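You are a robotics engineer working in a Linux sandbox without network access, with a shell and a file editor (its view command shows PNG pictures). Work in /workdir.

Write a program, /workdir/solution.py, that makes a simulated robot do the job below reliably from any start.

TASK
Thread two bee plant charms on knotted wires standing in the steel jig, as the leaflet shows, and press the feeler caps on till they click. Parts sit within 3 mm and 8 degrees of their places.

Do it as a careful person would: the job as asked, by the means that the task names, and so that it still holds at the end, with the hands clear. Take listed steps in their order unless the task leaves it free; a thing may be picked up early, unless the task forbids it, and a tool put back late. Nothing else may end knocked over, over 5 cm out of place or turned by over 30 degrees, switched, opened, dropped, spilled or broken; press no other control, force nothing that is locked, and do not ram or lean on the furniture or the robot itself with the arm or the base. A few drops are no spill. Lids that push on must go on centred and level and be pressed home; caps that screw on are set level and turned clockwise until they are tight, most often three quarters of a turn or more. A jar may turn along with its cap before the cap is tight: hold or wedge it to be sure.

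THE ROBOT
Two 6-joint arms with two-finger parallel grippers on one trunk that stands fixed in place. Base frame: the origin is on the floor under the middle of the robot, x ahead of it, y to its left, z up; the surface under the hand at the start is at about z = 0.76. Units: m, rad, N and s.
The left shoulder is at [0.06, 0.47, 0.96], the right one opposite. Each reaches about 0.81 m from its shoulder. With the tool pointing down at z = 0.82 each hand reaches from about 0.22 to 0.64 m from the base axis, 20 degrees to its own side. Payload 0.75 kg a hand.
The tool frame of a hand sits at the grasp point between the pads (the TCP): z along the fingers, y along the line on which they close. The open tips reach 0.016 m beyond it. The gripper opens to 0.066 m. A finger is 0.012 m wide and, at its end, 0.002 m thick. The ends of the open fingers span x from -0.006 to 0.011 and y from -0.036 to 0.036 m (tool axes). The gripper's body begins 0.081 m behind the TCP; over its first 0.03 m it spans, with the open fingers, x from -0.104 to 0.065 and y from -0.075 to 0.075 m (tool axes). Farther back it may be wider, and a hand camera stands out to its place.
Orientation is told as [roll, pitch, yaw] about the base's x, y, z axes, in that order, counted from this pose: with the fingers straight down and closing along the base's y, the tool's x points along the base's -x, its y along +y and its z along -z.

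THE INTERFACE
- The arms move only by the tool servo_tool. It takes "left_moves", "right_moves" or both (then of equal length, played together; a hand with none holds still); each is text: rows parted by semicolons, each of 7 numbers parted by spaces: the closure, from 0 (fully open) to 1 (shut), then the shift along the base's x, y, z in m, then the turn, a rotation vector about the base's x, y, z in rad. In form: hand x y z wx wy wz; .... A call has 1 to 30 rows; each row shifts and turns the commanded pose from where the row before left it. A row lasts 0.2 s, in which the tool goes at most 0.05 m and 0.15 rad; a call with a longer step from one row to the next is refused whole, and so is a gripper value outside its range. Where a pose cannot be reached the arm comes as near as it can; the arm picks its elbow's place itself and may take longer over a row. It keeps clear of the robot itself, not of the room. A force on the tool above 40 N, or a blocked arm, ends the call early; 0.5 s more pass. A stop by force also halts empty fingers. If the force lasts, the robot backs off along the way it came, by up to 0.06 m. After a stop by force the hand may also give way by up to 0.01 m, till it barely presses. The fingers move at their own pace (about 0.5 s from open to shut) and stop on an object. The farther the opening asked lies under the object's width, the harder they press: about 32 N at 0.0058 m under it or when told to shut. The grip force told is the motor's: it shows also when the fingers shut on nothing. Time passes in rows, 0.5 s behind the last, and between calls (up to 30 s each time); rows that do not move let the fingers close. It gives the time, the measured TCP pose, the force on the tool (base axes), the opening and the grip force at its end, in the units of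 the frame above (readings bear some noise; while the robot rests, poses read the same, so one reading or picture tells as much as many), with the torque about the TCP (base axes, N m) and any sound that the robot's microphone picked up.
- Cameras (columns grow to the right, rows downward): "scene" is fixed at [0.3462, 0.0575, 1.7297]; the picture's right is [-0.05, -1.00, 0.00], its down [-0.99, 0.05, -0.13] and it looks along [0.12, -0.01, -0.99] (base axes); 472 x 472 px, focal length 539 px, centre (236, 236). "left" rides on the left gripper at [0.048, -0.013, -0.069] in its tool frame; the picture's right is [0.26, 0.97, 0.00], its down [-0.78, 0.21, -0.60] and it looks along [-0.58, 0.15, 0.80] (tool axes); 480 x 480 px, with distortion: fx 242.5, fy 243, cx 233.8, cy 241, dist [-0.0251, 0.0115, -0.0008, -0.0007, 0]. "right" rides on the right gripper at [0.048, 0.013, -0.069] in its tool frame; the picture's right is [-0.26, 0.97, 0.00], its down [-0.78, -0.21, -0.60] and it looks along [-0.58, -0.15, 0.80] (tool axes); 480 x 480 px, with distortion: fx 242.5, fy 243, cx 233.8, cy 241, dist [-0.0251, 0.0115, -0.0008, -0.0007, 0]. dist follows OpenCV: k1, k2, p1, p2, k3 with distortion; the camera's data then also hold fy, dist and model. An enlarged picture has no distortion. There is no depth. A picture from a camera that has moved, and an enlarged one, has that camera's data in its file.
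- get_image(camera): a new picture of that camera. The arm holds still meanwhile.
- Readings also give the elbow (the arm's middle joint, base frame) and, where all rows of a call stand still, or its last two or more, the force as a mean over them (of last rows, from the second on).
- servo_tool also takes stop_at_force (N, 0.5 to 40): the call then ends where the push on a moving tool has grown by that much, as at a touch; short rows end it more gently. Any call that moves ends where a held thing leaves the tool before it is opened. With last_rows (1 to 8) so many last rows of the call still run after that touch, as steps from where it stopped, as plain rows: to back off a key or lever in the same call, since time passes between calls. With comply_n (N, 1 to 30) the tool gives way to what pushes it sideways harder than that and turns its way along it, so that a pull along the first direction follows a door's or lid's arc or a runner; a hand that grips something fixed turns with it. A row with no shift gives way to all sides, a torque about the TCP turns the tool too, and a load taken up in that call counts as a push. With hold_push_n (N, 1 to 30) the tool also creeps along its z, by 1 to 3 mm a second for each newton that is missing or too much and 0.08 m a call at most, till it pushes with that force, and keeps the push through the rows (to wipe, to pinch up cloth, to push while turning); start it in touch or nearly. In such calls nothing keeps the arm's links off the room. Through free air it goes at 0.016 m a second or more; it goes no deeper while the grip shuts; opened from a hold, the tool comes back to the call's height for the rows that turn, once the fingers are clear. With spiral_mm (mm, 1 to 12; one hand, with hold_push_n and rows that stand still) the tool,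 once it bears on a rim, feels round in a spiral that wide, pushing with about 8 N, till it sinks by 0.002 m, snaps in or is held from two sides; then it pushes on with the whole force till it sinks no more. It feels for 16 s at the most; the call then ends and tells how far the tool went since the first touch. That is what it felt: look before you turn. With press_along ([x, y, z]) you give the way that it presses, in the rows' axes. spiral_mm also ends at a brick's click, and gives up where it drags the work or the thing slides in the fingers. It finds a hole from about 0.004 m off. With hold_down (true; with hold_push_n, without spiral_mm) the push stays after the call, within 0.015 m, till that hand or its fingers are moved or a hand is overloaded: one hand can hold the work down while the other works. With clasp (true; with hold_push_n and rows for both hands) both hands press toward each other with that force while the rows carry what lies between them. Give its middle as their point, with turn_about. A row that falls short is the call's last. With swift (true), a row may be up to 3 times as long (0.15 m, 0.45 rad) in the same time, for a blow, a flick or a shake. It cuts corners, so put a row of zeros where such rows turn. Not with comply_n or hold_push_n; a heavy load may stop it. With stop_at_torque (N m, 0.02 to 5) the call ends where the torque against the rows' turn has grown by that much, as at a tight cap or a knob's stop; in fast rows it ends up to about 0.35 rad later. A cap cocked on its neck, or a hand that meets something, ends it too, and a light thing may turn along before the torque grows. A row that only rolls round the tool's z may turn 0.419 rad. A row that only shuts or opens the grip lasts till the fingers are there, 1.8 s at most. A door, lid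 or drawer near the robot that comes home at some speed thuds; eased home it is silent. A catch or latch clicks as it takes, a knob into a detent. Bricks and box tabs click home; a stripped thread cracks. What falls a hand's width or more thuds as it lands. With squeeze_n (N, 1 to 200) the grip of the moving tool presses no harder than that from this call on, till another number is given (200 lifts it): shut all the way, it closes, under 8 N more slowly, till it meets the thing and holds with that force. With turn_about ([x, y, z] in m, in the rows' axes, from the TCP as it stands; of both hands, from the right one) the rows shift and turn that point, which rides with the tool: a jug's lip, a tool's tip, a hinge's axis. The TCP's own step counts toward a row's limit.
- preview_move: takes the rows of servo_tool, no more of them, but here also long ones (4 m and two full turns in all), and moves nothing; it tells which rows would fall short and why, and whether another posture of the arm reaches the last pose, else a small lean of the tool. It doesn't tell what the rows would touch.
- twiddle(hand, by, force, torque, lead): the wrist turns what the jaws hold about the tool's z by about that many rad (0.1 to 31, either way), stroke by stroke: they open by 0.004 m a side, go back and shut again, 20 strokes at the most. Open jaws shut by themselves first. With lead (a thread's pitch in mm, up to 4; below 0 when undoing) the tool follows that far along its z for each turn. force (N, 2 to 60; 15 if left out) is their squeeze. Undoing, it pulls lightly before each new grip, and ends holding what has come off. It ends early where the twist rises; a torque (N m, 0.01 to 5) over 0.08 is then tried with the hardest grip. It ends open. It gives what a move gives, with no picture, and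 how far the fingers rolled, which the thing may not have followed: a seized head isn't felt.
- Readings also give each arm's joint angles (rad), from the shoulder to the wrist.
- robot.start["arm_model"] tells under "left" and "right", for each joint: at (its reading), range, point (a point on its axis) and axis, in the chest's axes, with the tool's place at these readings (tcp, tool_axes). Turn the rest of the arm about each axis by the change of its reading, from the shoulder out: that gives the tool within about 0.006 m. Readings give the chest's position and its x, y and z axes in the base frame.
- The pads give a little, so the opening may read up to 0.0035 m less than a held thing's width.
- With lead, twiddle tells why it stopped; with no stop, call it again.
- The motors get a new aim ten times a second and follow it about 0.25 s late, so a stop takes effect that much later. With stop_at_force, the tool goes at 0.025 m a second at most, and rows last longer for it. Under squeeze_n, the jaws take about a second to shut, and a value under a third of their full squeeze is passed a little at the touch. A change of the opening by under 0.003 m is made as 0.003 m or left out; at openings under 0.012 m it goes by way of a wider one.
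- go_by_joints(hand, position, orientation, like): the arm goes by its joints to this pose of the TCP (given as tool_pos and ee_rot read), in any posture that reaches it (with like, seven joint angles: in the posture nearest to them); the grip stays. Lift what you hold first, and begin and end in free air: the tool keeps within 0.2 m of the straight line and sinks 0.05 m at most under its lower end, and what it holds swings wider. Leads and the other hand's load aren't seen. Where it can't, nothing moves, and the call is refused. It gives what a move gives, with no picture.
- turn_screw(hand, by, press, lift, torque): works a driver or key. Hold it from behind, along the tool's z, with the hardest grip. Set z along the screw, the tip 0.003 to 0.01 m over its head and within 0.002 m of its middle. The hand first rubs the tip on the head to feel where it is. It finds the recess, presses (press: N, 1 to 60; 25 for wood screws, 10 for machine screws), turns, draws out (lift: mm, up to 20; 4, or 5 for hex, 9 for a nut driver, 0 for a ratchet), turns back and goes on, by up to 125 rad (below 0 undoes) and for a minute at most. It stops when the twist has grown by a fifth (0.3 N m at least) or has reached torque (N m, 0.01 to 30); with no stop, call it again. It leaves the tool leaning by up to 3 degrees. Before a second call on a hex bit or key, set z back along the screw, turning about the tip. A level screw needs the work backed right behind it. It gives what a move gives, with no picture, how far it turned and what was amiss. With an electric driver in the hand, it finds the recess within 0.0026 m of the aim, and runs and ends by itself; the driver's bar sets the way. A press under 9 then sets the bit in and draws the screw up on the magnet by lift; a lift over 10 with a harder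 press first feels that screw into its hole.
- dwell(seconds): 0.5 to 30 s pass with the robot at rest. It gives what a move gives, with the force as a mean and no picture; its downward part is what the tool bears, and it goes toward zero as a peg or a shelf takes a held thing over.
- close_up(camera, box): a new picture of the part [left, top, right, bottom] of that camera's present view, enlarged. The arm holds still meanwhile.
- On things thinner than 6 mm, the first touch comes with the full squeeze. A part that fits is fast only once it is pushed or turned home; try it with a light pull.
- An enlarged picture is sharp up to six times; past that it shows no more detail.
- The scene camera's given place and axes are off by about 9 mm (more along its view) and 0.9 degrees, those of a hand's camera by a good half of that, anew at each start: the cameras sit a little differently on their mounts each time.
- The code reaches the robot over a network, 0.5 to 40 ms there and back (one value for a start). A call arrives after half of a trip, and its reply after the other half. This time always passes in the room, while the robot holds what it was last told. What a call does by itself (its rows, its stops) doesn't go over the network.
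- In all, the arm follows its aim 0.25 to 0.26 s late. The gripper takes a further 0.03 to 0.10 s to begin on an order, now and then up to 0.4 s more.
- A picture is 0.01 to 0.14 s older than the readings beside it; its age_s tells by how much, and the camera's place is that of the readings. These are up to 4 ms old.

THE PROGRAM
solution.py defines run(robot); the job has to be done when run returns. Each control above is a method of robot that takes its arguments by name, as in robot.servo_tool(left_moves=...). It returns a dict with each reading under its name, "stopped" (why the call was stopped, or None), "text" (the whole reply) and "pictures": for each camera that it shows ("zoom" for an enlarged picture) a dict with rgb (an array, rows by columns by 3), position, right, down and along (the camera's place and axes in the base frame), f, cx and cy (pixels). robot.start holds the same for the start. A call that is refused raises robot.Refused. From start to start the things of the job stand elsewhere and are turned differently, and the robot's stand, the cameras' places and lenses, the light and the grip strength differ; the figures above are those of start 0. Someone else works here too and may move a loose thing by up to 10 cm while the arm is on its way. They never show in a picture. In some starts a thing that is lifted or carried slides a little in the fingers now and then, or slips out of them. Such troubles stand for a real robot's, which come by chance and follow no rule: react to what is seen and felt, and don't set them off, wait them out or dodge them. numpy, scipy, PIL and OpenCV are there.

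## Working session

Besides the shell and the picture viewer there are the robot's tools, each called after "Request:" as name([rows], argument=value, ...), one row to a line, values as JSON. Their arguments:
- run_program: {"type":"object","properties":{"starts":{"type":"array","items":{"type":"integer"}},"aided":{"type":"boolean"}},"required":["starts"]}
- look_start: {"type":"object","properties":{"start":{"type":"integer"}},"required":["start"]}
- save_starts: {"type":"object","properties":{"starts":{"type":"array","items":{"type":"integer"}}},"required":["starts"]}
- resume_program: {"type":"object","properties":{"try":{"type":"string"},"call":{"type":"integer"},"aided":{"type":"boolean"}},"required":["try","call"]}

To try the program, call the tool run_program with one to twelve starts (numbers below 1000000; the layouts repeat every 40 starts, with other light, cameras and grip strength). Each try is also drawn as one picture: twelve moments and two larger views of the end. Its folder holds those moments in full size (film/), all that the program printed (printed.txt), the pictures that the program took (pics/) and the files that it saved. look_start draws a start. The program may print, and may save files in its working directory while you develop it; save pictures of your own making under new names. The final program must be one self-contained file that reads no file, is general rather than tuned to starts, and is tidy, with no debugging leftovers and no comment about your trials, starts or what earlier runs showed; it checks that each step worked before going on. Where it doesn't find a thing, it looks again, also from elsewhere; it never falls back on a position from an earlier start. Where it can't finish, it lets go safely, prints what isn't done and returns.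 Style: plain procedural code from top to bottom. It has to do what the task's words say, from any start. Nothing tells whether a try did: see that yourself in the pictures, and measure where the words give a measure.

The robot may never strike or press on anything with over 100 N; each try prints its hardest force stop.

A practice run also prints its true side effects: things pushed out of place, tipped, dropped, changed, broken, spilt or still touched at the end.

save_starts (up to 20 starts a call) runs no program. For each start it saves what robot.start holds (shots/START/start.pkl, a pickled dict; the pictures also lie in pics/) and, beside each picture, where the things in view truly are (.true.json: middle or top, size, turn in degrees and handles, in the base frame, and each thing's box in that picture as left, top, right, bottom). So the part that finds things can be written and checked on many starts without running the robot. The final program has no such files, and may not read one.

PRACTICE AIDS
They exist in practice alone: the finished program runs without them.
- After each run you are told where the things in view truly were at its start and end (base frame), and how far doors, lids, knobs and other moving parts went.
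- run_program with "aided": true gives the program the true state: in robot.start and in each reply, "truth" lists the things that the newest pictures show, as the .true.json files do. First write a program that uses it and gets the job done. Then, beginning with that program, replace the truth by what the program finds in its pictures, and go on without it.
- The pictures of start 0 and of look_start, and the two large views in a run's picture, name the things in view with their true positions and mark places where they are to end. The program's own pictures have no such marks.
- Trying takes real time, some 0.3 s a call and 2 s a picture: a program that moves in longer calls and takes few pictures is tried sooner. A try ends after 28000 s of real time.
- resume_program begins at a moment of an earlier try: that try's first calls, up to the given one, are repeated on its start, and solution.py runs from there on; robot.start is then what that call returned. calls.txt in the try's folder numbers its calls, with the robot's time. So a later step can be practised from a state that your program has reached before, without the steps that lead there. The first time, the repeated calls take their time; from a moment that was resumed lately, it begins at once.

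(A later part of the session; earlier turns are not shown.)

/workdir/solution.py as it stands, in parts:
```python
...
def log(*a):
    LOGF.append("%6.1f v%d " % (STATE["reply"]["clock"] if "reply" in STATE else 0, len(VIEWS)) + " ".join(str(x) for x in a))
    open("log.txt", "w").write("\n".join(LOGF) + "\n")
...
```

Request:
run_program(starts=[2,3,4,5,10,11])

```text
start 2: the program ran to its end; ended at 5243 s after 2843 calls; force stops 0; side effects: none; picture: runs/027_start2/film.png
truly, at the start (base frame, m): knotted twin wire middle [0.548, 0.046, 0.832], turned -90.0 degrees; tail bead middle [0.445, 0.055, 0.78], turned -90.0 degrees; striped body bead middle [0.589, -0.18, 0.771], turned 64.0 degrees; collar bead middle [0.445, 0.105, 0.779], turned -90.0 degrees; eyelet with wings middle [0.363, -0.071, 0.769], turned 65.0 degrees; eyed head bead middle [0.35, -0.021, 0.766], turned 126.0 degrees; knotted twin wire middle [0.548, -0.146, 0.832], turned -90.0 degrees; tail bead middle [0.445, -0.155, 0.78], turned -90.0 degrees; striped body bead middle [0.385, 0.134, 0.771], turned 68.0 degrees; collar bead middle [0.445, -0.205, 0.779], turned -90.0 degrees; eyelet with wings middle [0.398, -0.064, 0.764], turned -100.0 degrees; eyed head bead middle [0.392, 0.026, 0.766], turned 145.0 degrees; feeler cap middle [0.378, -0.169, 0.764], turned -67.0 degrees; feeler cap middle [0.372, 0.075, 0.764], turned 50.0 degrees; threading jig middle [0.505, -0.05, 0.784], turned -90.0 degrees; pin board middle [0.495, -0.05, 0.777], turned -90.0 degrees
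truly, at the end (base frame, m): knotted twin wire middle [0.506, -0.016, 0.834], turned 158.0 degrees; tail bead middle [0.506, -0.016, 0.832], turned -59.0 degrees; collar bead middle [0.508, -0.016, 0.863], turned -172.0 degrees; eyelet with wings middle [0.508, -0.016, 0.874], turned -89.0 degrees; eyed head bead middle [0.506, -0.087, 0.881], turned -88.0 degrees; knotted twin wire middle [0.505, -0.086, 0.834], turned -84.0 degrees; tail bead middle [0.505, -0.087, 0.832], turned 159.0 degrees; striped body bead middle [0.507, -0.016, 0.848], turned -17.0 degrees; eyelet with wings middle [0.506, -0.087, 0.874], turned 90.0 degrees; eyed head bead middle [0.508, -0.016, 0.881], turned -88.0 degrees; feeler cap middle [0.508, -0.016, 0.9], turned 90.0 degrees; feeler cap middle [0.426, -0.32, 0.764], turned -9.0 degrees; wire bending jig middle [0.53, 0.49, 0.794], turned -80.0 degrees; pair of wings middle [0.636, 0.224, 0.765], turned -87.0 degrees; wing dish middle [0.655, 0.225, 0.771], turned -90.0 degrees; pair of wings middle [0.655, 0.227, 0.765], turned -94.0 degrees
truly, parts that move: vise jaw slides from 0 (shut) to 30 (open) mm: 10 at the start, 10 to 10 on the way, 10 at the end; vise crank turns from 0 (shut) to 2690 (open) degrees: 900 at the start, 900 to 900 on the way, 900 at the end
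Not done: 1 of 2 are in place: feeler cap; a feeler cap is 3.9 mm from its place

start 3: the program ran to its end; ended at 3742 s after 1994 calls; force stops 0; side effects: none; picture: runs/027_start3/film.png
truly, at the start (base frame, m): tail bead middle [0.445, 0.055, 0.78], turned -90.0 degrees; striped body bead middle [0.394, 0.065, 0.767], turned 104.0 degrees; collar bead middle [0.445, 0.105, 0.779], turned -90.0 degrees; eyelet with wings middle [0.363, 0.069, 0.769], turned 67.0 degrees; eyed head bead middle [0.512, -0.188, 0.776], turned -39.0 degrees; knotted twin wire middle [0.548, -0.146, 0.832], turned -90.0 degrees; tail bead middle [0.445, -0.155, 0.78], turned -90.0 degrees; striped body bead middle [0.485, -0.236, 0.781], turned -147.0 degrees; collar bead middle [0.445, -0.205, 0.779], turned -90.0 degrees; eyelet with wings middle [0.387, -0.109, 0.764], turned -36.0 degrees; eyed head bead middle [0.355, -0.002, 0.766], turned -85.0 degrees; feeler cap middle [0.49, 0.05, 0.774], turned 111.0 degrees; feeler cap middle [0.531, -0.239, 0.774], turned -80.0 degrees; threading jig middle [0.505, -0.05, 0.784], turned -90.0 degrees; pin board middle [0.495, -0.05, 0.777], turned -90.0 degrees; vise jaw middle [0.329, 0.47, 0.824], slid to 0.01 (shut 0.0, open 0.03)
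truly, at the end (base frame, m): knotted twin wire middle [0.487, 0.016, 0.834], turned -160.0 degrees; striped body bead middle [0.487, 0.016, 0.848], turned -156.0 degrees; collar bead middle [0.486, 0.017, 0.863], turned -145.0 degrees; eyelet with wings middle [0.486, 0.017, 0.874], turned 86.0 degrees; eyed head bead middle [0.485, -0.053, 0.881], turned -91.0 degrees; knotted twin wire middle [0.485, -0.054, 0.834], turned -90.0 degrees; striped body bead middle [0.485, -0.053, 0.848], turned -141.0 degrees; collar bead middle [0.485, -0.053, 0.863], turned -98.0 degrees; eyelet with wings middle [0.485, -0.053, 0.874], turned 89.0 degrees; eyed head bead middle [0.486, 0.017, 0.881], turned -94.0 degrees; feeler cap middle [0.486, 0.017, 0.9], turned 87.0 degrees; feeler cap middle [0.485, -0.052, 0.9], turned 88.0 degrees; vise jaw middle [0.329, 0.47, 0.824], slid to 0.01 (shut 0.0, open 0.03); vise crank middle [0.278, 0.47, 0.792], turned to 900.0 degrees (shut 0.0, open 2690.0); wire bending jig middle [0.53, 0.49, 0.794], turned -80.0 degrees; pair of wings middle [0.636, 0.224, 0.765], turned -87.0 degrees
truly, parts that move: vise jaw slides from 0 (shut) to 30 (open) mm: 10 at the start, 10 to 10 on the way, 10 at the end; vise crank turns from 0 (shut) to 2690 (open) degrees: 900 at the start, 900 to 900 on the way, 900 at the end; tool drawer slides from 0 (shut) to 320 (open) mm: 0 at the start, 0 to 0 on the way, 0 at the end; pliers handle turns from 0 (shut) to 34 (open) degrees: 0 at the start, 0 to 0 on the way, 0 at the end
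Both charms are threaded and their caps have clicked on.

start 4: the program ran to its end; ended at 4839 s after 2745 calls; force stops 0; side effects: none; picture: runs/027_start4/film.png
truly, at the start (base frame, m): knotted twin wire middle [0.548, 0.146, 0.832], turned -90.0 degrees; tail bead middle [0.445, 0.155, 0.78], turned -90.0 degrees; striped body bead middle [0.42, 0.272, 0.767], turned -5.0 degrees; collar bead middle [0.445, 0.205, 0.779], turned -90.0 degrees; eyelet with wings middle [0.396, 0.047, 0.764], turned 74.0 degrees; eyed head bead middle [0.364, -0.005, 0.766], turned 176.0 degrees; knotted twin wire middle [0.548, -0.046, 0.832], turned -90.0 degrees; tail bead middle [0.445, -0.055, 0.78], turned -90.0 degrees; striped body bead middle [0.503, -0.205, 0.771], turned 179.0 degrees; collar bead middle [0.445, -0.105, 0.779], turned -90.0 degrees; eyelet with wings middle [0.431, -0.176, 0.769], turned -138.0 degrees; eyed head bead middle [0.598, 0.081, 0.766], turned 22.0 degrees; feeler cap middle [0.416, -0.021, 0.774], turned -75.0 degrees; feeler cap middle [0.359, 0.154, 0.764], turned 147.0 degrees; threading jig middle [0.505, 0.05, 0.784], turned -90.0 degrees; pin board middle [0.495, 0.05, 0.777], turned -90.0 degrees
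truly, at the end (base frame, m): knotted twin wire middle [0.506, 0.014, 0.834], turned -97.0 degrees; tail bead middle [0.506, 0.084, 0.832], turned -156.0 degrees; striped body bead middle [0.506, 0.083, 0.848], turned -90.0 degrees; collar bead middle [0.506, 0.083, 0.863], turned -168.0 degrees; eyelet with wings middle [0.506, 0.083, 0.874], turned -122.0 degrees; eyed head bead middle [0.507, 0.013, 0.881], turned -90.0 degrees; tail bead middle [0.505, 0.014, 0.832], turned -57.0 degrees; collar bead middle [0.506, 0.013, 0.863], turned -90.0 degrees; eyelet with wings middle [0.506, 0.012, 0.874], turned 90.0 degrees; eyed head bead middle [0.507, 0.083, 0.881], turned -112.0 degrees; feeler cap middle [0.445, -0.002, 0.774], turned -6.0 degrees; feeler cap middle [0.506, 0.082, 0.9], turned 59.0 degrees; vise jaw middle [0.329, 0.57, 0.824], slid to 0.01 (shut 0.0, open 0.03); vise crank middle [0.278, 0.57, 0.792], turned to 900.0 degrees (shut 0.0, open 2690.0); pair of wings middle [0.636, 0.324, 0.765], turned -87.0 degrees; wing dish middle [0.655, 0.325, 0.771], turned -90.0 degrees
truly, parts that move: vise jaw slides from 0 (shut) to 30 (open) mm: 10 at the start, 10 to 10 on the way, 10 at the end; vise crank turns from 0 (shut) to 2690 (open) degrees: 900 at the start, 900 to 900 on the way, 900 at the end; tool drawer slides from 0 (shut) to 320 (open) mm: 0 at the start, 0 to 0 on the way, 0 at the end; pliers handle turns from 0 (shut) to 23 (open) degrees: 22.6 at the start, 22.6 to 22.6 on the way, 22.6 at the end
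Not done: 1 of 2 are in place: feeler cap; a feeler cap is turned by -31 degrees

start 5: the program ran to its end; ended at 2371 s after 1175 calls; force stops 0; side effects: none; picture: runs/027_start5/film.png
truly, at the start (base frame, m): knotted twin wire middle [0.548, 0.046, 0.832], turned -90.0 degrees; tail bead middle [0.445, 0.055, 0.78], turned -90.0 degrees; striped body bead middle [0.475, -0.173, 0.781], turned -168.0 degrees; collar bead middle [0.445, 0.105, 0.779], turned -90.0 degrees; eyelet with wings middle [0.563, -0.022, 0.779], turned -70.0 degrees; eyed head bead middle [0.403, 0.186, 0.766], turned 58.0 degrees; knotted twin wire middle [0.548, -0.146, 0.832], turned -90.0 degrees; tail bead middle [0.445, -0.155, 0.78], turned -90.0 degrees; striped body bead middle [0.571, 0.074, 0.781], turned 80.0 degrees; collar bead middle [0.445, -0.205, 0.779], turned -90.0 degrees; eyelet with wings middle [0.439, -0.266, 0.769], turned -171.0 degrees; eyed head bead middle [0.521, -0.214, 0.776], turned 139.0 degrees; feeler cap middle [0.526, 0.162, 0.764], turned -134.0 degrees; feeler cap middle [0.346, -0.025, 0.764], turned -171.0 degrees; threading jig middle [0.505, -0.05, 0.784], turned -90.0 degrees; pin board middle [0.495, -0.05, 0.777], turned -90.0 degrees
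truly, at the end (base frame, m): 
truly, parts that move: vise jaw slides from 0 (shut) to 30 (open) mm: 10 at the start, 10 to 10 on the way, 10 at the end; vise crank turns from 0 (shut) to 2690 (open) degrees: 900 at the start, 900 to 900 on the way, 900 at the end; tool drawer slides from 0 (shut) to 320 (open) mm: 0 at the start, 0 to 0 on the way, 0 at the end
Not done: 1 of 2 are in place: collar bead; 0 of 2 are in place: pair of wings; 0 of 2 are in place: head bead; 0 of 2 are in place: feeler cap

start 10: the program ran to its end; ended at 3840 s after 2210 calls; force stops 0; side effects: none; picture: runs/027_start10/film.png
truly, at the start (base frame, m): knotted twin wire middle [0.548, 0.046, 0.832], turned -90.0 degrees; tail bead middle [0.445, 0.055, 0.78], turned -90.0 degrees; striped body bead middle [0.563, 0.01, 0.781], turned 119.0 degrees; collar bead middle [0.445, 0.105, 0.779], turned -90.0 degrees; eyelet with wings middle [0.386, 0.104, 0.764], turned -33.0 degrees; eyed head bead middle [0.53, 0.193, 0.766], turned 40.0 degrees; knotted twin wire middle [0.548, -0.146, 0.832], turned -90.0 degrees; tail bead middle [0.445, -0.155, 0.78], turned -90.0 degrees; striped body bead middle [0.57, -0.068, 0.781], turned -11.0 degrees; collar bead middle [0.445, -0.205, 0.779], turned -90.0 degrees; eyelet with wings middle [0.38, -0.04, 0.764], turned -38.0 degrees; eyed head bead middle [0.526, -0.207, 0.776], turned 50.0 degrees; feeler cap middle [0.399, 0.023, 0.766], turned 98.0 degrees; feeler cap middle [0.362, -0.23, 0.764], turned 168.0 degrees; threading jig middle [0.505, -0.05, 0.784], turned -90.0 degrees; pin board middle [0.495, -0.05, 0.777], turned -90.0 degrees
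truly, at the end (base frame, m): knotted twin wire middle [0.505, -0.015, 0.834], turned -168.0 degrees; tail bead middle [0.505, -0.015, 0.833], turned -166.0 degrees; striped body bead middle [0.505, -0.015, 0.848], turned 121.0 degrees; collar bead middle [0.504, -0.014, 0.863], turned 180.0 degrees; eyelet with wings middle [0.504, -0.014, 0.874], turned 88.0 degrees; eyed head bead middle [0.505, -0.014, 0.881], turned -86.0 degrees; tail bead middle [0.505, -0.086, 0.833], turned -101.0 degrees; striped body bead middle [0.504, -0.085, 0.848], turned -21.0 degrees; collar bead middle [0.504, -0.085, 0.863], turned -116.0 degrees; eyelet with wings middle [0.504, -0.085, 0.874], turned 90.0 degrees; eyed head bead middle [0.504, -0.085, 0.881], turned -91.0 degrees; feeler cap middle [0.504, -0.013, 0.9], turned -90.0 degrees; feeler cap middle [0.504, -0.084, 0.9], turned 95.0 degrees; vise jaw middle [0.329, 0.47, 0.824], slid to 0.01 (shut 0.0, open 0.03); vise crank middle [0.278, 0.47, 0.792], turned to 900.0 degrees (shut 0.0, open 2690.0); wire bending jig middle [0.53, 0.49, 0.794], turned -80.0 degrees
truly, parts that move: vise jaw slides from 0 (shut) to 30 (open) mm: 10 at the start, 10 to 10 on the way, 10 at the end; vise crank turns from 0 (shut) to 2690 (open) degrees: 900 at the start, 900 to 900 on the way, 900 at the end
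Both charms are threaded and their caps have clicked on.

start 11: the program ran to its end; ended at 2298 s after 1172 calls; force stops 0; side effects: none; picture: runs/027_start11/film.png
truly, at the start (base frame, m): knotted twin wire middle [0.548, 0.146, 0.832], turned -90.0 degrees; tail bead middle [0.445, 0.155, 0.78], turned -90.0 degrees; striped body bead middle [0.534, 0.24, 0.781], turned 106.0 degrees; collar bead middle [0.445, 0.205, 0.779], turned -90.0 degrees; eyelet with wings middle [0.419, 0.141, 0.779], turned -95.0 degrees; eyed head bead middle [0.62, -0.159, 0.766], turned -131.0 degrees; knotted twin wire middle [0.548, -0.046, 0.832], turned -90.0 degrees; tail bead middle [0.445, -0.055, 0.78], turned -90.0 degrees; striped body bead middle [0.591, 0.186, 0.767], turned -97.0 degrees; collar bead middle [0.445, -0.105, 0.779], turned -90.0 degrees; eyelet with wings middle [0.571, 0.027, 0.778], turned -109.0 degrees; eyed head bead middle [0.52, -0.178, 0.766], turned -84.0 degrees; feeler cap middle [0.405, -0.015, 0.767], turned 47.0 degrees; feeler cap middle [0.418, -0.188, 0.764], turned -108.0 degrees; threading jig middle [0.505, 0.05, 0.784], turned -90.0 degrees; pin board middle [0.495, 0.05, 0.777], turned -90.0 degrees
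truly, at the end (base frame, m): knotted twin wire middle [0.504, 0.085, 0.834], turned -113.0 degrees; tail bead middle [0.504, 0.085, 0.833], turned -82.0 degrees; striped body bead middle [0.504, 0.013, 0.848], turned -166.0 degrees; collar bead middle [0.503, 0.084, 0.863], turned -89.0 degrees; eyelet with wings middle [0.502, 0.084, 0.874], turned -91.0 degrees; eyed head bead middle [0.62, -0.159, 0.766], turned -131.0 degrees; striped body bead middle [0.503, 0.085, 0.848], turned -69.0 degrees; collar bead middle [0.504, 0.013, 0.863], turned -79.0 degrees; eyelet with wings middle [0.589, 0.009, 0.764], turned -89.0 degrees; eyed head bead middle [0.52, -0.178, 0.766], turned -84.0 degrees; feeler cap middle [0.405, -0.015, 0.767], turned 47.0 degrees; vise jaw middle [0.329, 0.57, 0.824], slid to 0.01 (shut 0.0, open 0.03); vise crank middle [0.278, 0.57, 0.792], turned to 900.0 degrees (shut 0.0, open 2690.0); wire bending jig middle [0.53, 0.59, 0.794], turned -80.0 degrees; pair of wings middle [0.636, 0.324, 0.765], turned -87.0 degrees; wing dish middle [0.655, 0.325, 0.771], turned -90.0 degrees
truly, parts that move: vise jaw slides from 0 (shut) to 30 (open) mm: 10 at the start, 10 to 10 on the way, 10 at the end; vise crank turns from 0 (shut) to 2690 (open) degrees: 900 at the start, 900 to 900 on the way, 900 at the end; pliers handle turns from 0 (shut) to 34 (open) degrees: 0 at the start, 0 to 0 on the way, 0 at the end; pliers handle turns from 0 (shut) to 23 (open) degrees: 22.6 at the start, 22.6 to 22.6 on the way, 22.6 at the end
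Not done: 1 of 2 are in place: pair of wings; 0 of 2 are in place: head bead; 0 of 2 are in place: feeler cap
```

```bash
cd /workdir; cat > dev/L.sh <<'E'
#!/bin/bash
# L.sh run start [v0 v1] : brief log ; F=1 for full
f=/workdir/runs/$(printf %03d $1)_start$2/log.txt
pat="glide\|KEYS\|^[a-z]"
[ -z "$F" ] && pat="$pat\|refit\|aligned\|kept\|withdraw\|  wire \|  jig \|options\|   press\|candidate\|direct\|at grip\|eyes\|  home\|  shut"
grep -v "$pat" $f | awk -v a=${3:-0} -v b=${4:-9999} '{v=substr($2,2)+0; if (v>=a && v<=b) print}' | sed 's/  */ /g; s/\[ /[/g; s/ \]/]/g' | cut -c1-${W:-150}
E
chmod +x dev/L.sh; for s in 2 3 4 5 10 11; do echo "start $s: $(grep '=====' runs/027_start$s/log.txt | awk '{printf "%s%s@%d(%s) ", $4,$5,$1,$2}') $(tail -1 runs/027_start$s/log.txt)"; done; ls -l --time-style=full-iso runs/027_start*/log.txt runs/027_start*/solution.py | awk '{print $7,$9}'
```

```text
start 2: wire0@247(v34) wire1@781(v75) tail0@1027(v99) tail1@1219(v122) body0@1350(v135) body1@1489(v148) collar0@1646(v162) collar1@1777(v179) wings0@1881(v192) wings1@2227(v225) head0@2511(v247) head1@2799(v268) cap0@3440(v316) cap1@3785(v344)  5242.8 v428 cpu 839.347625226
start 3: wire0@444(v58) wire1@612(v75) tail0@831(v101) tail1@1004(v118) body0@1123(v131) body1@1229(v144) collar0@1366(v157) collar1@1537(v176) wings0@1662(v195) wings1@1800(v208) head0@1943(v221) head1@2230(v245) cap0@2491(v267) cap1@2784(v292)  3741.6 v379 cpu 535.010853514
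start 4: wire0@413(v54) wire1@574(v71) tail0@814(v93) tail1@962(v111) body0@1106(v125) body1@1251(v139) collar0@1625(v182) collar1@1779(v200) wings0@1928(v221) wings1@2087(v235) head0@2209(v248) head1@2357(v261) cap0@3069(v317) cap1@3497(v370)  4838.6 v452 cpu 681.540296788
start 5: wire0@227(v33) wire1@570(v64) tail0@689(v77) tail1@839(v94) body0@964(v107) body1@1080(v120) collar0@1201(v133) collar1@2002(v235)  2371.4 v282 cpu 243.690301133
start 10: wire0@253(v33) wire1@418(v50) tail0@532(v63) tail1@692(v80) body0@812(v93) body1@1108(v127) collar0@1240(v140) collar1@1395(v157) wings0@1531(v171) wings1@1791(v192) head0@2002(v210) head1@2141(v223) cap0@2291(v236) cap1@2496(v254)  3840.1 v383 cpu 540.52070327
start 11: wire0@238(v33) wire1@621(v75) tail0@751(v88) tail1@927(v105) body0@1433(v162) body1@1564(v175) collar0@1695(v188) collar1@1833(v205) wings0@1958(v220) wings1@2101(v233)  2298.5 v255 cpu 292.499133654
18:08:29.324684575 runs/027_start10/log.txt
16:47:38.544816169 runs/027_start10/solution.py
17:30:13.815224930 runs/027_start11/log.txt
16:47:50.890385790 runs/027_start11/solution.py
18:32:03.088061577 runs/027_start2/log.txt
16:47:38.664995245 runs/027_start2/solution.py
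18:04:45.389313234 runs/027_start3/log.txt
16:47:50.764167980 runs/027_start3/solution.py
18:32:20.415150130 runs/027_start4/log.txt
16:47:38.679517996 runs/027_start4/solution.py
17:29:13.778682178 runs/027_start5/log.txt
16:47:38.469086965 runs/027_start5/solution.py
```

```bash
cd /workdir; dev/L.sh 27 10 | awk 'NR>12' | head -210
```

```text
 253.4 v33 inspect wings [-106.95 157.76 5.52] yaw -35.6 tilt 90.4 0.81 [0.78 0.82] 198 [29. 4. 1. 6. 4. 45. 44. 30. 35.]
 253.4 v33 ===== wire 0 48
 277.5 v35 inspect wire [52.06 96.73 133.56] yaw 0.0 tilt 1.4 0.72 [0.68 0.76] 90 [81. 9.]
 290.8 v37 inspect wire [53.22 -96.76 133.24] yaw -0.0 tilt 1.3 0.81 [0.83 0.77] 122 [112. 10.]
 290.8 v37 grasp wire left [52.06 96.73 133.56] yaw 0.0 tilt 1.4 width 5 open 14 cost 0.0 tool z [0.62 -0.01 -0.78] x [-0.78 -0.01 -0.62]
 335.2 v40 no way for right [13.24 13.38]
 346.2 v42 studied [-66.49 64.18 272.47] yaw -97.9 tilt 5.5 [0.96 -0.32 -0.73 -0.25 0.61 0.51] [0.78 0.86 0.74] 197 [197. -1.]
 346.2 v42 thread wire left 0 -84 tool z [0.07 -0.6 -0.79] x [-0.08 0.79 -0.61]
 383.3 v48 SLID
 383.3 v48 in True [-0.09 -0.02 -5.95] [0.1, -0.5, 1.4]
 418.2 v50 inspect wire [8.49 33.95 133.94] yaw -0.1 tilt 1.5 0.78 [0.75 0.8] 110 [98. 12.]
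 418.2 v50 ===== wire 1 68
 418.2 v50 grasp wire right [53.22 -96.76 133.24] yaw -0.0 tilt 1.3 width 5 open 14 cost 0.0 tool z [0.62 0.01 -0.78] x [-0.78 0.01 -0.62]
 468.2 v55 studied [-60.81 42.96 275.66] yaw 65.5 tilt 10.1 [-0.36 -2.06 0.26 2.75 -0.09 -1.16] [0.79 0.81 0.77] 159 [158. 0.]
 468.2 v55 thread wire right 1 -12 tool z [0.57 -0.12 -0.81] x [-0.79 0.17 -0.58]
 501.2 v61 in True [0.16 0.47 -4.41] [-1.0, -2.1, 1.1]
 532.8 v63 inspect wire [8.8 -32.81 135.18] yaw -0.1 tilt 1.6 0.8 [0.81 0.75] 123 [115. 9.]
 532.8 v63 ===== tail 0 78
 545.4 v65 inspect tail [-49.89 105.18 20.71] yaw -7.3 tilt 0.8 0.79 [0.76 0.82] 93 [38. 0. 20. 19. 16.]
 565.0 v67 inspect tail [-50.06 -104.81 19.89] yaw 3.1 tilt 0.7 0.8 [0.83 0.75] 95 [35. 0. 24. 19. 17.]
 565.0 v67 grasp tail left [-49.89 105.18 20.71] yaw -7.3 tilt 0.8 width 12 open 21 cost 0.0 tool z [0.61 -0.07 -0.79] x [-0.78 0.1 -0.62]
 612.3 v72 studied [-68.77 54.64 203.05] yaw -134.0 tilt 105.0 [-1.84 -0.48 1.41 -0.22 0.11 0.47] [0.79 0.38 0.83] 73 [36. 10. 11. 9. 7.]
 612.3 v72 thread tail left 0 -84 tool z [0.03 -0.61 -0.79] x [-0.1 0.79 -0.61]
 647.5 v76 SLID
 657.1 v78 in True [-0.71 0.24 -4.59] [2.8, -3.1, 0.2]
 692.9 v80 inspect tail [11.58 34.44 71.59] yaw 0.2 tilt 3.9 0.78 [0.88 0.68] 72 [39. 0. 15. 7. 11.]
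 692.9 v80 ===== tail 1 92
 692.9 v80 grasp tail right [-50.06 -104.81 19.89] yaw 3.1 tilt 0.7 width 12 open 21 cost 0.0 tool z [0.71 0.04 -0.7] x [-0.7 -0.04 -0.72]
 735.0 v85 studied [-67.1 50.78 198.74] yaw 47.2 tilt 104.3 [-0.84 -8.09 0.74 -0.91 -0.02 1.05] [0.81 0.46 0.89] 79 [37. 12. 10. 13. 8.]
 735.0 v85 thread tail right 1 0 tool z [0.61 -0.02 -0.79] x [-0.79 -0.01 -0.61]
 773.8 v91 SLID
 773.8 v91 in True [-0.16 0.11 -4.46] [-3.1, -4.2, 0.3]
 812.6 v93 inspect tail [10.27 -34.84 72.94] yaw 1.5 tilt 2.4 0.74 [0.82 0.65] 68 [35. 0. 12. 10. 11.]
 812.6 v93 ===== body 0 103
 812.6 v93 grasp body left [68.37 60.14 22.54] yaw -20.9 tilt 1.0 width 14 open 23 cost 0.4 tool z [0.23 -0.58 -0.78] x [-0.28 0.73 -0.62]
 845.4 v96 inspect body [77.06 66.57 21.96] yaw -59.8 tilt 66.1 0.2 [0.2 0.19] -25 [-10. -7. -5. 7. -10. 0. 0.]
 860.9 v98 inspect body [7.16 40.08 87.91] yaw -2.8 tilt 9.9 0.24 [0.22 0.26] -16 [-5. 6. -5. -1. -17. 0. 6.]
 874.7 v100 inspect body [4.97 25.19 86.41] yaw -1.8 tilt 18.8 0.2 [0.17 0.23] -28 [-9. 5. -5. -4. -12. -0. -3.]
 889.1 v102 inspect body [12.4 -42.04 89.84] yaw -8.4 tilt 168.5 0.24 [0.24 0.25] -15 [-13. -6. -9. 13. -13. 5. 8.]
 901.9 v104 inspect body [5.96 -28.63 87.29] yaw 20.5 tilt 33.0 0.19 [0.24 0.12] -34 [-5. -2. -14. -8. -11. 0. 6.]
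 968.1 v113 inspect body [5.99 80.41 21.55] yaw 2.9 tilt 0.7 0.69 [0.75 0.64] 134 [16. 1. 29. 21. 50. 0. 17.]
 968.1 v113 grasp body left [5.99 80.41 21.55] yaw 2.9 tilt 0.7 width 14 open 23 cost 0.0 tool z [-0.02 -0.61 -0.79] x [0.05 0.79 -0.61]
1039.3 v119 studied [-70.26 56.88 200.92] yaw 170.8 tilt 106.7 [1.08 0.03 -0.85 -0.12 0.12 0.34] [0.82 0.71 0.87] 189 [53. 23. 23. 23. 33. 26. 8.]
1039.3 v119 thread body left 0 12 tool z [0.09 -0.62 -0.78] x [-0.06 0.78 -0.62]
1062.5 v121 SLID
1076.5 v125 in True [-0.47 -0.08 -5.24] [3.2, -1.4, -0.4]
1108.6 v127 inspect body [10.2 31.7 88.38] yaw -4.4 tilt 1.4 0.77 [0.78 0.74] 143 [12. 18. 29. 26. 42. 0. 15.]
1108.6 v127 ===== body 1 134
1108.6 v127 grasp body right [75.62 -18.06 21.61] yaw 0.4 tilt 0.1 width 14 open 20 cost 1.0 tool z [0.07 0.7 -0.71] x [-0.07 -0.7 -0.71]
1158.6 v132 studied [-70.92 46.18 201.86] yaw -156.8 tilt 110.2 [0.22 -0.28 -0.23 -1.19 0.05 0.02] [0.8 0.75 0.85] 199 [48. 26. 32. 27. 33. 24. 9.]
1158.6 v132 thread body right 1 0 tool z [0.08 0.71 -0.7] x [-0.08 -0.7 -0.71]
1198.5 v138 in True [0.6 -0.39 -4.74] [-2.7, -1.4, 0.6]
1240.6 v140 inspect body [9.63 -34.24 88.47] yaw 0.7 tilt 1.8 0.79 [0.77 0.81] 131 [9. 20. 26. 22. 40. 0. 14.]
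1240.6 v140 ===== collar 0 146
1258.0 v142 inspect collar [-49.98 155.26 20.39] yaw 0.5 tilt 179.3 0.82 [0.81 0.81] 65 [48. 17. 0.]
1278.2 v144 inspect collar [-50.14 -154.97 19.61] yaw -4.9 tilt 178.2 0.87 [0.87 0.83] 73 [47. 26. 0.]
1278.2 v144 grasp collar left [-49.98 155.26 20.39] yaw 0.5 tilt 0.7 width 14 open 23 cost 0.0 tool z [0.6 0. -0.8] x [-0.8 -0.01 -0.6]
1328.6 v149 studied [-70.71 57.7 196.31] yaw -45.0 tilt 108.0 [-0.65 -3.86 0.43 -0.85 0.25 1.62] [0.88 0.86 0.79] 84 [53. 24. 8.]
1328.6 v149 thread collar left 0 -84 tool z [0.04 -0.54 -0.84] x [-0.09 0.83 -0.54]
1360.9 v155 SLID
1360.9 v155 in True [-0.31 0.45 -4.81] [3.1, -3.0, 1.4]
1395.8 v157 inspect collar [11.99 32.77 102.66] yaw -0.3 tilt 5.9 0.72 [0.77 0.65] 41 [25. 0. 15.]
1395.8 v157 ===== collar 1 159
1395.8 v157 grasp collar right [-50.14 -154.97 19.61] yaw -4.9 tilt 1.8 width 14 open 23 cost 0.0 tool z [0.58 -0.05 -0.81] x [-0.81 0.07 -0.58]
1451.8 v163 studied [-67.91 47.5 201.23] yaw 36.0 tilt 99.1 [0.03 -3.5 -0.07 0.13 -0.11 0.31] [0.88 0.84 0.79] 82 [52. 22. 8.]
1451.8 v163 thread collar right 1 -24 tool z [0.51 -0.21 -0.84] x [-0.76 0.34 -0.55]
1494.3 v169 in True [0.05 0.19 -4.19] [0.4, -0.1, 1.7]
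1531.9 v171 inspect collar [10.22 -33.78 103.63] yaw 0.6 tilt 2.1 0.68 [0.67 0.65] 44 [30. 0. 13.]
1531.9 v171 ===== wings 0 168
1531.9 v171 grasp wings left [-106.95 157.76 5.52] yaw -35.6 tilt 90.4 width 18 open 27 cost 1.0 tool z [-0.33 0.22 -0.92] x [-0.77 0.5 0.4]
1588.5 v176 studied [-84.46 62.22 219.63] yaw 35.1 tilt 119.8 [-1.2 0.06 4.55 -0.11 -1.5 -0.41] [0.66 0.82 0.74] 219 [51. 22. 7. 16. 6. 20. 37. 21. 39
1600.5 v176 lay down [-128. 122. 4.7] yaw 42.0 tilt 90.0 2.7
1616.7 v176 laid [-126.97 120.7 6.02] yaw 38.1 tilt 90.6 [-4.6, 4.6, 7.4]
1640.6 v178 inspect wings [-127.04 120.89 5.16] yaw 39.9 tilt 90.3 0.83 [0.9 0.74] 204 [27. 0. 9. 4. 9. 41. 38. 35. 41.]
1640.6 v178 grasp wings right [-127.04 120.89 5.16] yaw 39.9 tilt 90.3 width 18 open 27 cost 1.1 tool z [0.17 0.16 -0.97] x [0.73 0.65 0.24]
1721.5 v184 studied [-51.21 55.48 202.73] yaw -41.7 tilt 108.9 [-2.19 2.06 0.27 -0.39 0.17 1.36] [0.62 0.62 0.85] 212 [44. 19. 5. 15. 6. 21. 20. 36. 4
1721.5 v184 thread wings right 0 -180 tool z [0.94 0.34 -0.05] x [-0.34 0.94 -0.]
1748.4 v188 SLID
1756.5 v190 in True [-0.17 0.19 -5.69] [-1.4, -3.0, 2.2]
1791.1 v192 inspect wings [10.33 32.45 111.54] yaw -2.2 tilt 1.1 0.78 [0.87 0.65] 166 [13. 0. 6. 0. 3. 32. 33. 40. 39.]
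1791.1 v192 ===== wings 1 213
1791.1 v192 push wings right [-113.16 11.99 6.51] yaw -127.8 tilt 116.0 -> [-130.09 1.06 6.51] yaw -127.8 tilt 116.0 from [-102.89 19.82 8.22] way [-2
1863.0 v195 pushed to [-122.93 8.27 5.4] [3.6, 4.9, -2.7]
1879.0 v197 inspect wings [-124.32 -1.27 5.] yaw -42.5 tilt 90.4 0.75 [0.84 0.65] 186 [27. 0. 6. 3. 7. 33. 41. 25. 45.]
1879.0 v197 grasp wings right [-124.32 -1.27 5.] yaw -42.5 tilt 90.4 width 18 open 27 cost 0.8 tool z [-0.01 0.02 -1.] x [0.77 -0.64 -0.02]
1928.2 v202 studied [-55.05 52.51 209.03] yaw -115.1 tilt 112.3 [0.37 0.51 -1.3 0.18 -0.55 0.58] [0.71 0.63 0.89] 235 [45. 20. 8. 14. 5. 28. 21. 49. 4
1928.2 v202 thread wings right 1 180 tool z [0.99 0.11 -0.03] x [-0.11 0.99 0.03]
1966.5 v208 in True [0.09 0.06 -4.67] [-2.1, -1.5, 1.9]
2002.7 v210 inspect wings [9.32 -33.65 111.31] yaw -0.2 tilt 1.6 0.83 [0.88 0.76] 197 [15. 0. 6. 0. 5. 43. 40. 46. 42.]
2002.7 v210 ===== head 0 260
2002.7 v210 grasp head left [35.65 243.45 6.85] yaw 130.0 tilt 0.4 width 13 open 22 cost 0.5 tool z [0.59 0.39 -0.7] x [-0.58 -0.4 -0.71]
2065.5 v215 studied [-67.97 54.61 207.39] yaw 169.8 tilt 107.4 [2.14 0.01 1.72 -0.51 -0.06 0.33] [0.84 0.63 0.85] 93 [47. 20. 10. -0. 16.]
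2065.5 v215 thread head left 0 0 tool z [-0.04 -0.71 -0.7] x [0.04 0.7 -0.71]
2109.5 v221 SLID
2109.5 v221 in True [-0.03 -0.34 -4.33] [1.9, -1.5, 1.4]
2141.7 v223 inspect head [11.92 34.99 121.35] yaw 3.8 tilt 0.6 0.88 [0.9 0.84] 124 [42. 0. 15. 38. 29.]
2141.7 v223 ===== head 1 284
2141.7 v223 grasp head right [31.44 -157.17 16.45] yaw 140.0 tilt 1.6 width 13 open 22 cost 1.2 tool z [-0.13 -0.19 -0.97] x [0.54 0.81 -0.23]
2208.1 v228 studied [-70.18 48.22 207.77] yaw -22.3 tilt 100.4 [0.41 1.59 1.94 -0.6 0.04 -0.19] [0.27 0.88 0.82] 71 [32. 10. 13. 8. 9.]
2208.1 v228 thread head right 1 0 tool z [-0.03 0.25 -0.97] x [0.1 -0.96 -0.26]
2260.9 v234 in True [-0.11 -0.53 -4.14] [8.8, 5.3, -0.4]
2291.2 v236 inspect head [9.77 -33.9 121.26] yaw -1.6 tilt 2.1 0.83 [0.87 0.77] 118 [51. 0. 13. 21. 33.]
2291.2 v236 ===== cap 0 317
2291.2 v236 grasp cap right [-134.49 -185.79 6.62] yaw 77.4 tilt 105.1 width 11 open 20 cost 0.5 tool z [-0.11 -0.49 -0.87] x [-0.18 -0.85 0.5]
2358.6 v241 studied [-68.05 47.28 203.17] yaw -106.7 tilt 116.6 [0.65 -1.55 -0.99 -0.18 -0.38 0.44] [0.44 0.82 0.85] 115 [31. 16. 13. 10. 10. 4. 21. 9
2358.6 v241 thread cap right 1 -180 tool z [0.96 -0. -0.28] x [-0.28 0.02 -0.96]
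2406.6 v247 in True [-0.38 -0. -4.14] [0.2, -0.9, 0.7]
2412.6 v247 TEXT ['heard: snap']
2438.3 v249 inspect cap [13.02 -34.15 133.64] yaw 0.3 tilt 1.5 0.85 [0.85 0.83] 121 [40. 0. 6. 10. 7. 8. 25. 25.]
2438.3 v249 reseat cap is 3.0 mm from its place 2.0210993377437478e-13
2438.3 v249 grasp cap left [13.02 -34.15 133.64] yaw 0.3 tilt 1.5 width 11 open 20 cost 0.0 tool z [0.21 -0.69 -0.7] x [0.23 -0.66 0.72]
2496.7 v254 inspect cap [11.15 -33.03 134.15] yaw 179.7 tilt 1.8 0.88 [0.87 0.88] 132 [44. 0. 5. 11. 11. 9. 25. 26.]
2496.7 v254 ===== cap 1 360
2496.7 v254 push cap right [-102.88 71.86 6.55] yaw -75.9 tilt 87.2 -> [-118.5 84.63 6.55] yaw -58.0 tilt 87.2 from [-92.85 62.09 7.63] way [-16.69 17
2554.8 v256 pushed to [-100.41 73.71 6.32] [-2.4, -7.7, 5.2]
2584.4 v258 inspect cap [-114.75 89.77 7.01] yaw -139.7 tilt 104.7 0.85 [0.85 0.84] 147 [48. 9. 8. 11. 12. 6. 28. 24.]
2584.4 v258 grasp cap left [-114.75 89.77 7.01] yaw -139.7 tilt 104.7 width 11 open 20 cost 0.4 tool z [-0.38 -0.32 -0.87] x [-0.66 -0.57 0.5]
2655.3 v264 studied [-68.27 57.33 205.51] yaw -102.2 tilt 109.8 [0.94 0.06 0.56 -0.1 0.08 -0.1] [0.83 0.84 0.87] 150 [35. 33. 23. 20. 10. 2. 14. 11.]
2655.3 v264 thread cap left 0 0 tool z [0.97 0.01 -0.26] x [-0.26 -0.01 -0.97]
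2691.5 v270 in True [-0.73 0.3 -4.85] [-0.3, 0.4, 2.3]
2700.1 v270 TEXT ['heard: snap']
2733.2 v272 inspect cap [10.81 36.31 133.81] yaw -0.5 tilt 1.2 0.89 [0.89 0.87] 131 [45. 0. 6. 10. 9. 9. 26. 26.]
2743.7 v274 inspect cap [12.2 -33.59 133.82] yaw 179.8 tilt 1.9 0.88 [0.86 0.88] 130 [44. 0. 6. 10. 11. 9. 25. 26.]
2755.5 v276 inspect cap [10.54 35.96 133.75] yaw 0.1 tilt 1.2 0.87 [0.85 0.87] 127 [43. 0. 6. 10. 10. 9. 24. 25.]
2755.5 v276 reseat cap is 2.5 mm from its place 2.0210993377437478e-13
2755.5 v276 grasp cap left [12.2 -33.59 133.82] yaw 179.8 tilt 1.9 width 11 open 20 cost 0.0 tool z [0.56 -0.44 -0.7] x [-0.58 0.4 -0.71]
2812.6 v281 inspect cap [10.61 -37.34 133.67] yaw -174.8 tilt 0.4 0.88 [0.89 0.85] 128 [43. 0. 6. 9. 8. 9. 25. 27.]
2812.6 v281 reseat cap is turned by 5 degrees 2.0210993377437478e-13
2812.6 v281 grasp cap left [10.61 -37.34 133.67] yaw -174.8 tilt 0.4 width 11 open 20 cost 0.0 tool z [0.52 -0.48 -0.71] x [-0.52 0.49 -0.7]
2867.8 v286 inspect cap [7.99 -37.15 134.08] yaw 180.0 tilt 1.3 0.89 [0.89 0.87] 138 [43. 0. 4. 11. 15. 11. 27. 26.]
2867.8 v286 reseat cap is 3.1 mm from its place 2.0210993377437478e-13
2867.8 v286 grasp cap right [7.99 -37.15 134.08] yaw 180.0 tilt 1.3 width 11 open 20 cost 0.0 tool z [0.32 0.53 -0.78] x [0.38 0.68 0.62]
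2920.2 v291 inspect cap [8.46 -34.75 133.93] yaw -0.2 tilt 1.2 0.88 [0.89 0.86] 132 [45. 0. 5. 11. 11. 9. 26. 26.]
2936.1 v293 inspect wings [9.69 36.46 111.62] yaw -1.5 tilt 1.5 0.87 [0.87 0.87] 219 [20. 0. 15. 5. 4. 45. 42. 46. 43.]
2950.7 v295 inspect wings [9.36 -35.54 111.53] yaw -5.6 tilt 0.8 0.88 [0.9 0.84] 212 [16. 0. 15. 0. 5. 39. 38. 52. 47.]
2950.7 v295 reseat wings is turned by -5 degrees 0.03681163378689689
2950.7 v295 grasp wings right [9.36 -35.54 111.53] yaw -5.6 tilt 0.8 width 9 open 18 cost 0.0 tool z [0.06 0.49 -0.87] x [-0.08 -0.87 -0.49]
2998.4 v299 inspect wings [8.95 -35.04 111.21] yaw -5.7 tilt 1.2 0.8 [0.88 0.65] 150 [13. 0. 10. 0. 4. 26. 26. 33. 38.]
2998.4 v299 reseat wings is turned by -6 degrees 0.17061235950597933
2998.4 v299 grasp wings right [8.95 -35.04 111.21] yaw -5.7 tilt 1.2 width 9 open 18 cost 0.2 tool z [0.06 0.49 -0.87] x [0.08 0.87 0.49]
3055.7 v304 inspect wings [11.54 -33.99 111.47] yaw 0.1 tilt 1.4 0.9 [0.92 0.85] 195 [12. 0. 12. 0. 6. 38. 36. 47. 42.]
3073.6 v306 inspect head [11.21 36.47 120.66] yaw 3.2 tilt 1.5 0.85 [0.89 0.78] 120 [39. 0. 16. 29. 36.]
3085.0 v308 inspect head [12.46 -34.17 121.14] yaw 16.1 tilt 2.6 0.87 [0.84 0.88] 125 [42. 0. 19. 28. 35.]
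3085.0 v308 reseat head is turned by 16 degrees 0.007295784603734815
3085.0 v308 grasp head right [12.46 -34.17 121.14] yaw 16.1 tilt 2.6 width 13 open 22 cost 0.0 tool z [0.19 0.42 -0.89] x [-0.39 -0.79 -0.46]
3131.6 v313 inspect head [11.19 -34.5 121.3] yaw -1.5 tilt 1.4 0.87 [0.93 0.78] 111 [45. 0. 8. 36. 22.]
3142.6 v315 inspect cap [10.62 36.66 133.96] yaw -0.9 tilt 1.7 0.88 [0.85 0.89] 130 [44. 0. 6. 10. 9. 9. 26. 26.]
3153.7 v317 inspect cap [12.68 -34.73 133.71] yaw -176.2 tilt 1.6 0.88 [0.86 0.89] 131 [45. 0. 5. 10. 11. 9. 26. 25.]
3153.7 v317 reseat cap is 2.6 mm from its place 2.0210993377437478e-13
3153.7 v317 grasp cap left [12.68 -34.73 133.71] yaw -176.2 tilt 1.6 width 11 open 20 cost 0.0 tool z [0.58 -0.39 -0.71] x [-0.61 0.36 -0.7]
3203.1 v322 inspect cap [7.51 -34.75 133.95] yaw 2.4 tilt 1.9 0.88 [0.89 0.86] 129 [45. 0. 6. 10. 9. 9. 26. 25.]
3203.1 v322 reseat cap is 2.6 mm from its place 2.0210993377437478e-13
3203.1 v322 grasp cap left [7.51 -34.75 133.95] yaw 2.4 tilt 1.9 width 11 open 20 cost 0.0 tool z [0.61 -0.4 -0.68] x [0.57 -0.38 0.73]
3266.0 v327 inspect cap [11.87 -32.82 134.] yaw 179.7 tilt 1.9 0.87 [0.87 0.86] 132 [43. 0. 5. 11. 12. 9. 27. 25.]
3266.0 v327 reseat cap is 2.7 mm from its place 2.0210993377437478e-13
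3266.0 v327 grasp cap left [11.87 -32.82 134.] yaw 179.7 tilt 1.9 width 11 open 20 cost 0.0 tool z [0.56 -0.44 -0.7] x [-0.58 0.4 -0.71]
3324.6 v332 inspect cap [10.37 -32.98 133.58] yaw -177.6 tilt 1.7 0.88 [0.89 0.87] 131 [45. 0. 6. 10. 9. 9. 25. 27.]
3345.0 v334 inspect wings [9.61 36.44 111.05] yaw -1.3 tilt 1.6 0.91 [0.91 0.89] 196 [16. 0. 0. 3. 4. 42. 39. 48. 43.]
3360.4 v336 inspect wings [9.71 -34.47 111.29] yaw -4.3 tilt 1.6 0.89 [0.9 0.85] 180 [9. 0. 6. 0. 3. 35. 34. 48. 45.]
3374.1 v338 inspect head [11.12 36.66 120.97] yaw 4.0 tilt 1.7 0.85 [0.9 0.79] 126 [46. 0. 16. 27. 37.]
3384.1 v340 inspect head [10.36 -34.06 121.22] yaw -23.8 tilt 1.9 0.84 [0.91 0.73] 102 [41. 0. 13. 34. 14.]
3384.1 v340 reseat head is turned by -24 degrees 2.0210993377437478e-13
3384.1 v340 grasp head right [10.36 -34.06 121.22] yaw -23.8 tilt 1.9 width 13 open 22 cost 0.0 tool z [0.17 0.16 -0.97] x [-0.64 -0.73 -0.24]
3440.2 v345 inspect head [8.9 -35. 120.96] yaw 0.1 tilt 1.5 0.87 [0.91 0.81] 120 [43. 0. 14. 35. 29.]
3449.5 v347 inspect cap [10.13 36.75 134.09] yaw 179.6 tilt 1.7 0.87 [0.86 0.86] 129 [42. 0. 5. 10. 10. 9. 26. 26.]
3460.9 v349 inspect cap [8.35 -34.18 133.94] yaw 19.4 tilt 1.4 0.87 [0.86 0.87] 130 [42. 0. 5. 10. 11. 9. 26. 26.]
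3460.9 v349 reseat cap is turned by 20 degrees 2.0210993377437478e-13
3460.9 v349 grasp cap left [8.35 -34.18 133.94] yaw 19.4 tilt 1.4 width 11 open 20 cost 0.0 tool z [0.63 -0.35 -0.69] x [0.61 -0.32 0.72]
3542.3 v355 inspect cap [7.52 -37.06 133.94] yaw -178.8 tilt 1.3 0.85 [0.84 0.86] 127 [37. 0. 3. 10. 14. 10. 26. 27.]
3542.3 v355 reseat cap is 3.4 mm from its place 2.0210993377437478e-13
3542.3 v355 grasp cap left [7.52 -37.06 133.94] yaw -178.8 tilt 1.3 width 11 open 20 cost 0.0 tool z [0.6 -0.4 -0.7] x [-0.57 0.41 -0.72]
3598.8 v360 inspect cap [12. -32.94 134.1] yaw 4.3 tilt 1.8 0.87 [0.86 0.87] 126 [43. 0. 6. 9. 8. 9. 24. 27.]
3598.8 v360 reseat cap is 2.8 mm from its place 2.0210993377437478e-13
3598.8 v360 grasp cap left [12. -32.94 134.1] yaw 4.3 tilt 1.8 width 11 open 20 cost 0.0 tool z [0.59 -0.39 -0.7] x [0.61 -0.35 0.71]
3673.4 v365 inspect cap [10.69 -32.59 133.87] yaw -179.9 tilt 1.7 0.88 [0.87 0.87] 130 [43. 0. 5. 10. 10. 9. 26. 27.]
3685.0 v367 inspect wings [9.77 36.6 111.36] yaw -1.4 tilt 1.5 0.89 [0.93 0.81] 181 [16. 0. 0. 4. 5. 38. 36. 43. 40.]
3695.9 v369 inspect wings [10.64 -33.23 111.18] yaw -8.3 tilt 2.2 0.92 [0.93 0.9] 194 [13. 0. 3. 0. 2. 50. 46. 42. 39.]
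3695.9 v369 reseat wings is turned by -8 degrees 0.24147746122721755
3695.9 v369 grasp wings right [10.64 -33.23 111.18] yaw -8.3 tilt 2.2 width 9 open 18 cost 0.2 tool z [0.15 0.98 -0.16] x [-0. -0.16 -0.99]
3758.6 v374 inspect wings [9.9 -33.75 111.57] yaw -180.0 tilt 2.0 0.91 [0.88 0.93] 176 [11. 0. 0. 0. 2. 44. 41. 39. 40.]
3773.8 v376 inspect head [10.93 36.94 121.19] yaw 4.3 tilt 1.3 0.85 [0.89 0.79] 118 [45. 0. 10. 37. 25.]
3787.5 v378 inspect head [10.3 -33.08 121.29] yaw -22.8 tilt 1.9 0.8 [0.85 0.71] 100 [42. 0. 15. 30. 12.]
3787.5 v378 reseat head is turned by -23 degrees 2.0210993377437478e-13
3787.5 v378 grasp head right [10.3 -33.08 121.29] yaw -22.8 tilt 1.9 width 13 open 22 cost 0.0 tool z [0.13 0.19 -0.97] x [-0.46 -0.85 -0.23]
3835.5 v383 inspect head [8.44 -34.43 121.63] yaw -1.7 tilt 2.3 0.87 [0.9 0.82] 116 [43. 0. 11. 31. 31.]
3840.1 v383 END wire [12.91 34.51 135.27] yaw -0.3 tilt 1.4
3840.1 v383 END tail [11.41 34.85 73.39] yaw 0.1 tilt 1.4
3840.1 v383 END body [11.8 34.76 89.38] yaw -4.4 tilt 1.4
3840.1 v383 END collar [12.16 34.68 104.28] yaw -0.2 tilt 1.4
3840.1 v383 END wings [9.77 36.6 111.36] yaw -1.4 tilt 1.5
3840.1 v383 END head [10.93 36.94 121.19] yaw 4.3 tilt 1.3
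3840.1 v383 END cap [10.13 36.75 134.09] yaw 179.6 tilt 1.7
3840.1 v383 END wire [10.12 -34.26 135.3] yaw -0.1 tilt 0.3
3840.1 v383 END tail [10.11 -34.62 73.4] yaw 1.5 tilt 0.3
3840.1 v383 END body [10.11 -34.53 89.4] yaw 0.7 tilt 0.3
3840.1 v383 END collar [10.12 -34.44 104.3] yaw 0.6 tilt 0.3
3840.1 v383 END wings [9.9 -33.75 111.57] yaw -180.0 tilt 2.0
3840.1 v383 END head [8.44 -34.43 121.63] yaw -1.7 tilt 2.3
3840.1 v383 END cap [10.69 -32.59 133.87] yaw -179.9 tilt 1.7
3840.1 v383 cpu 540.52070327
```

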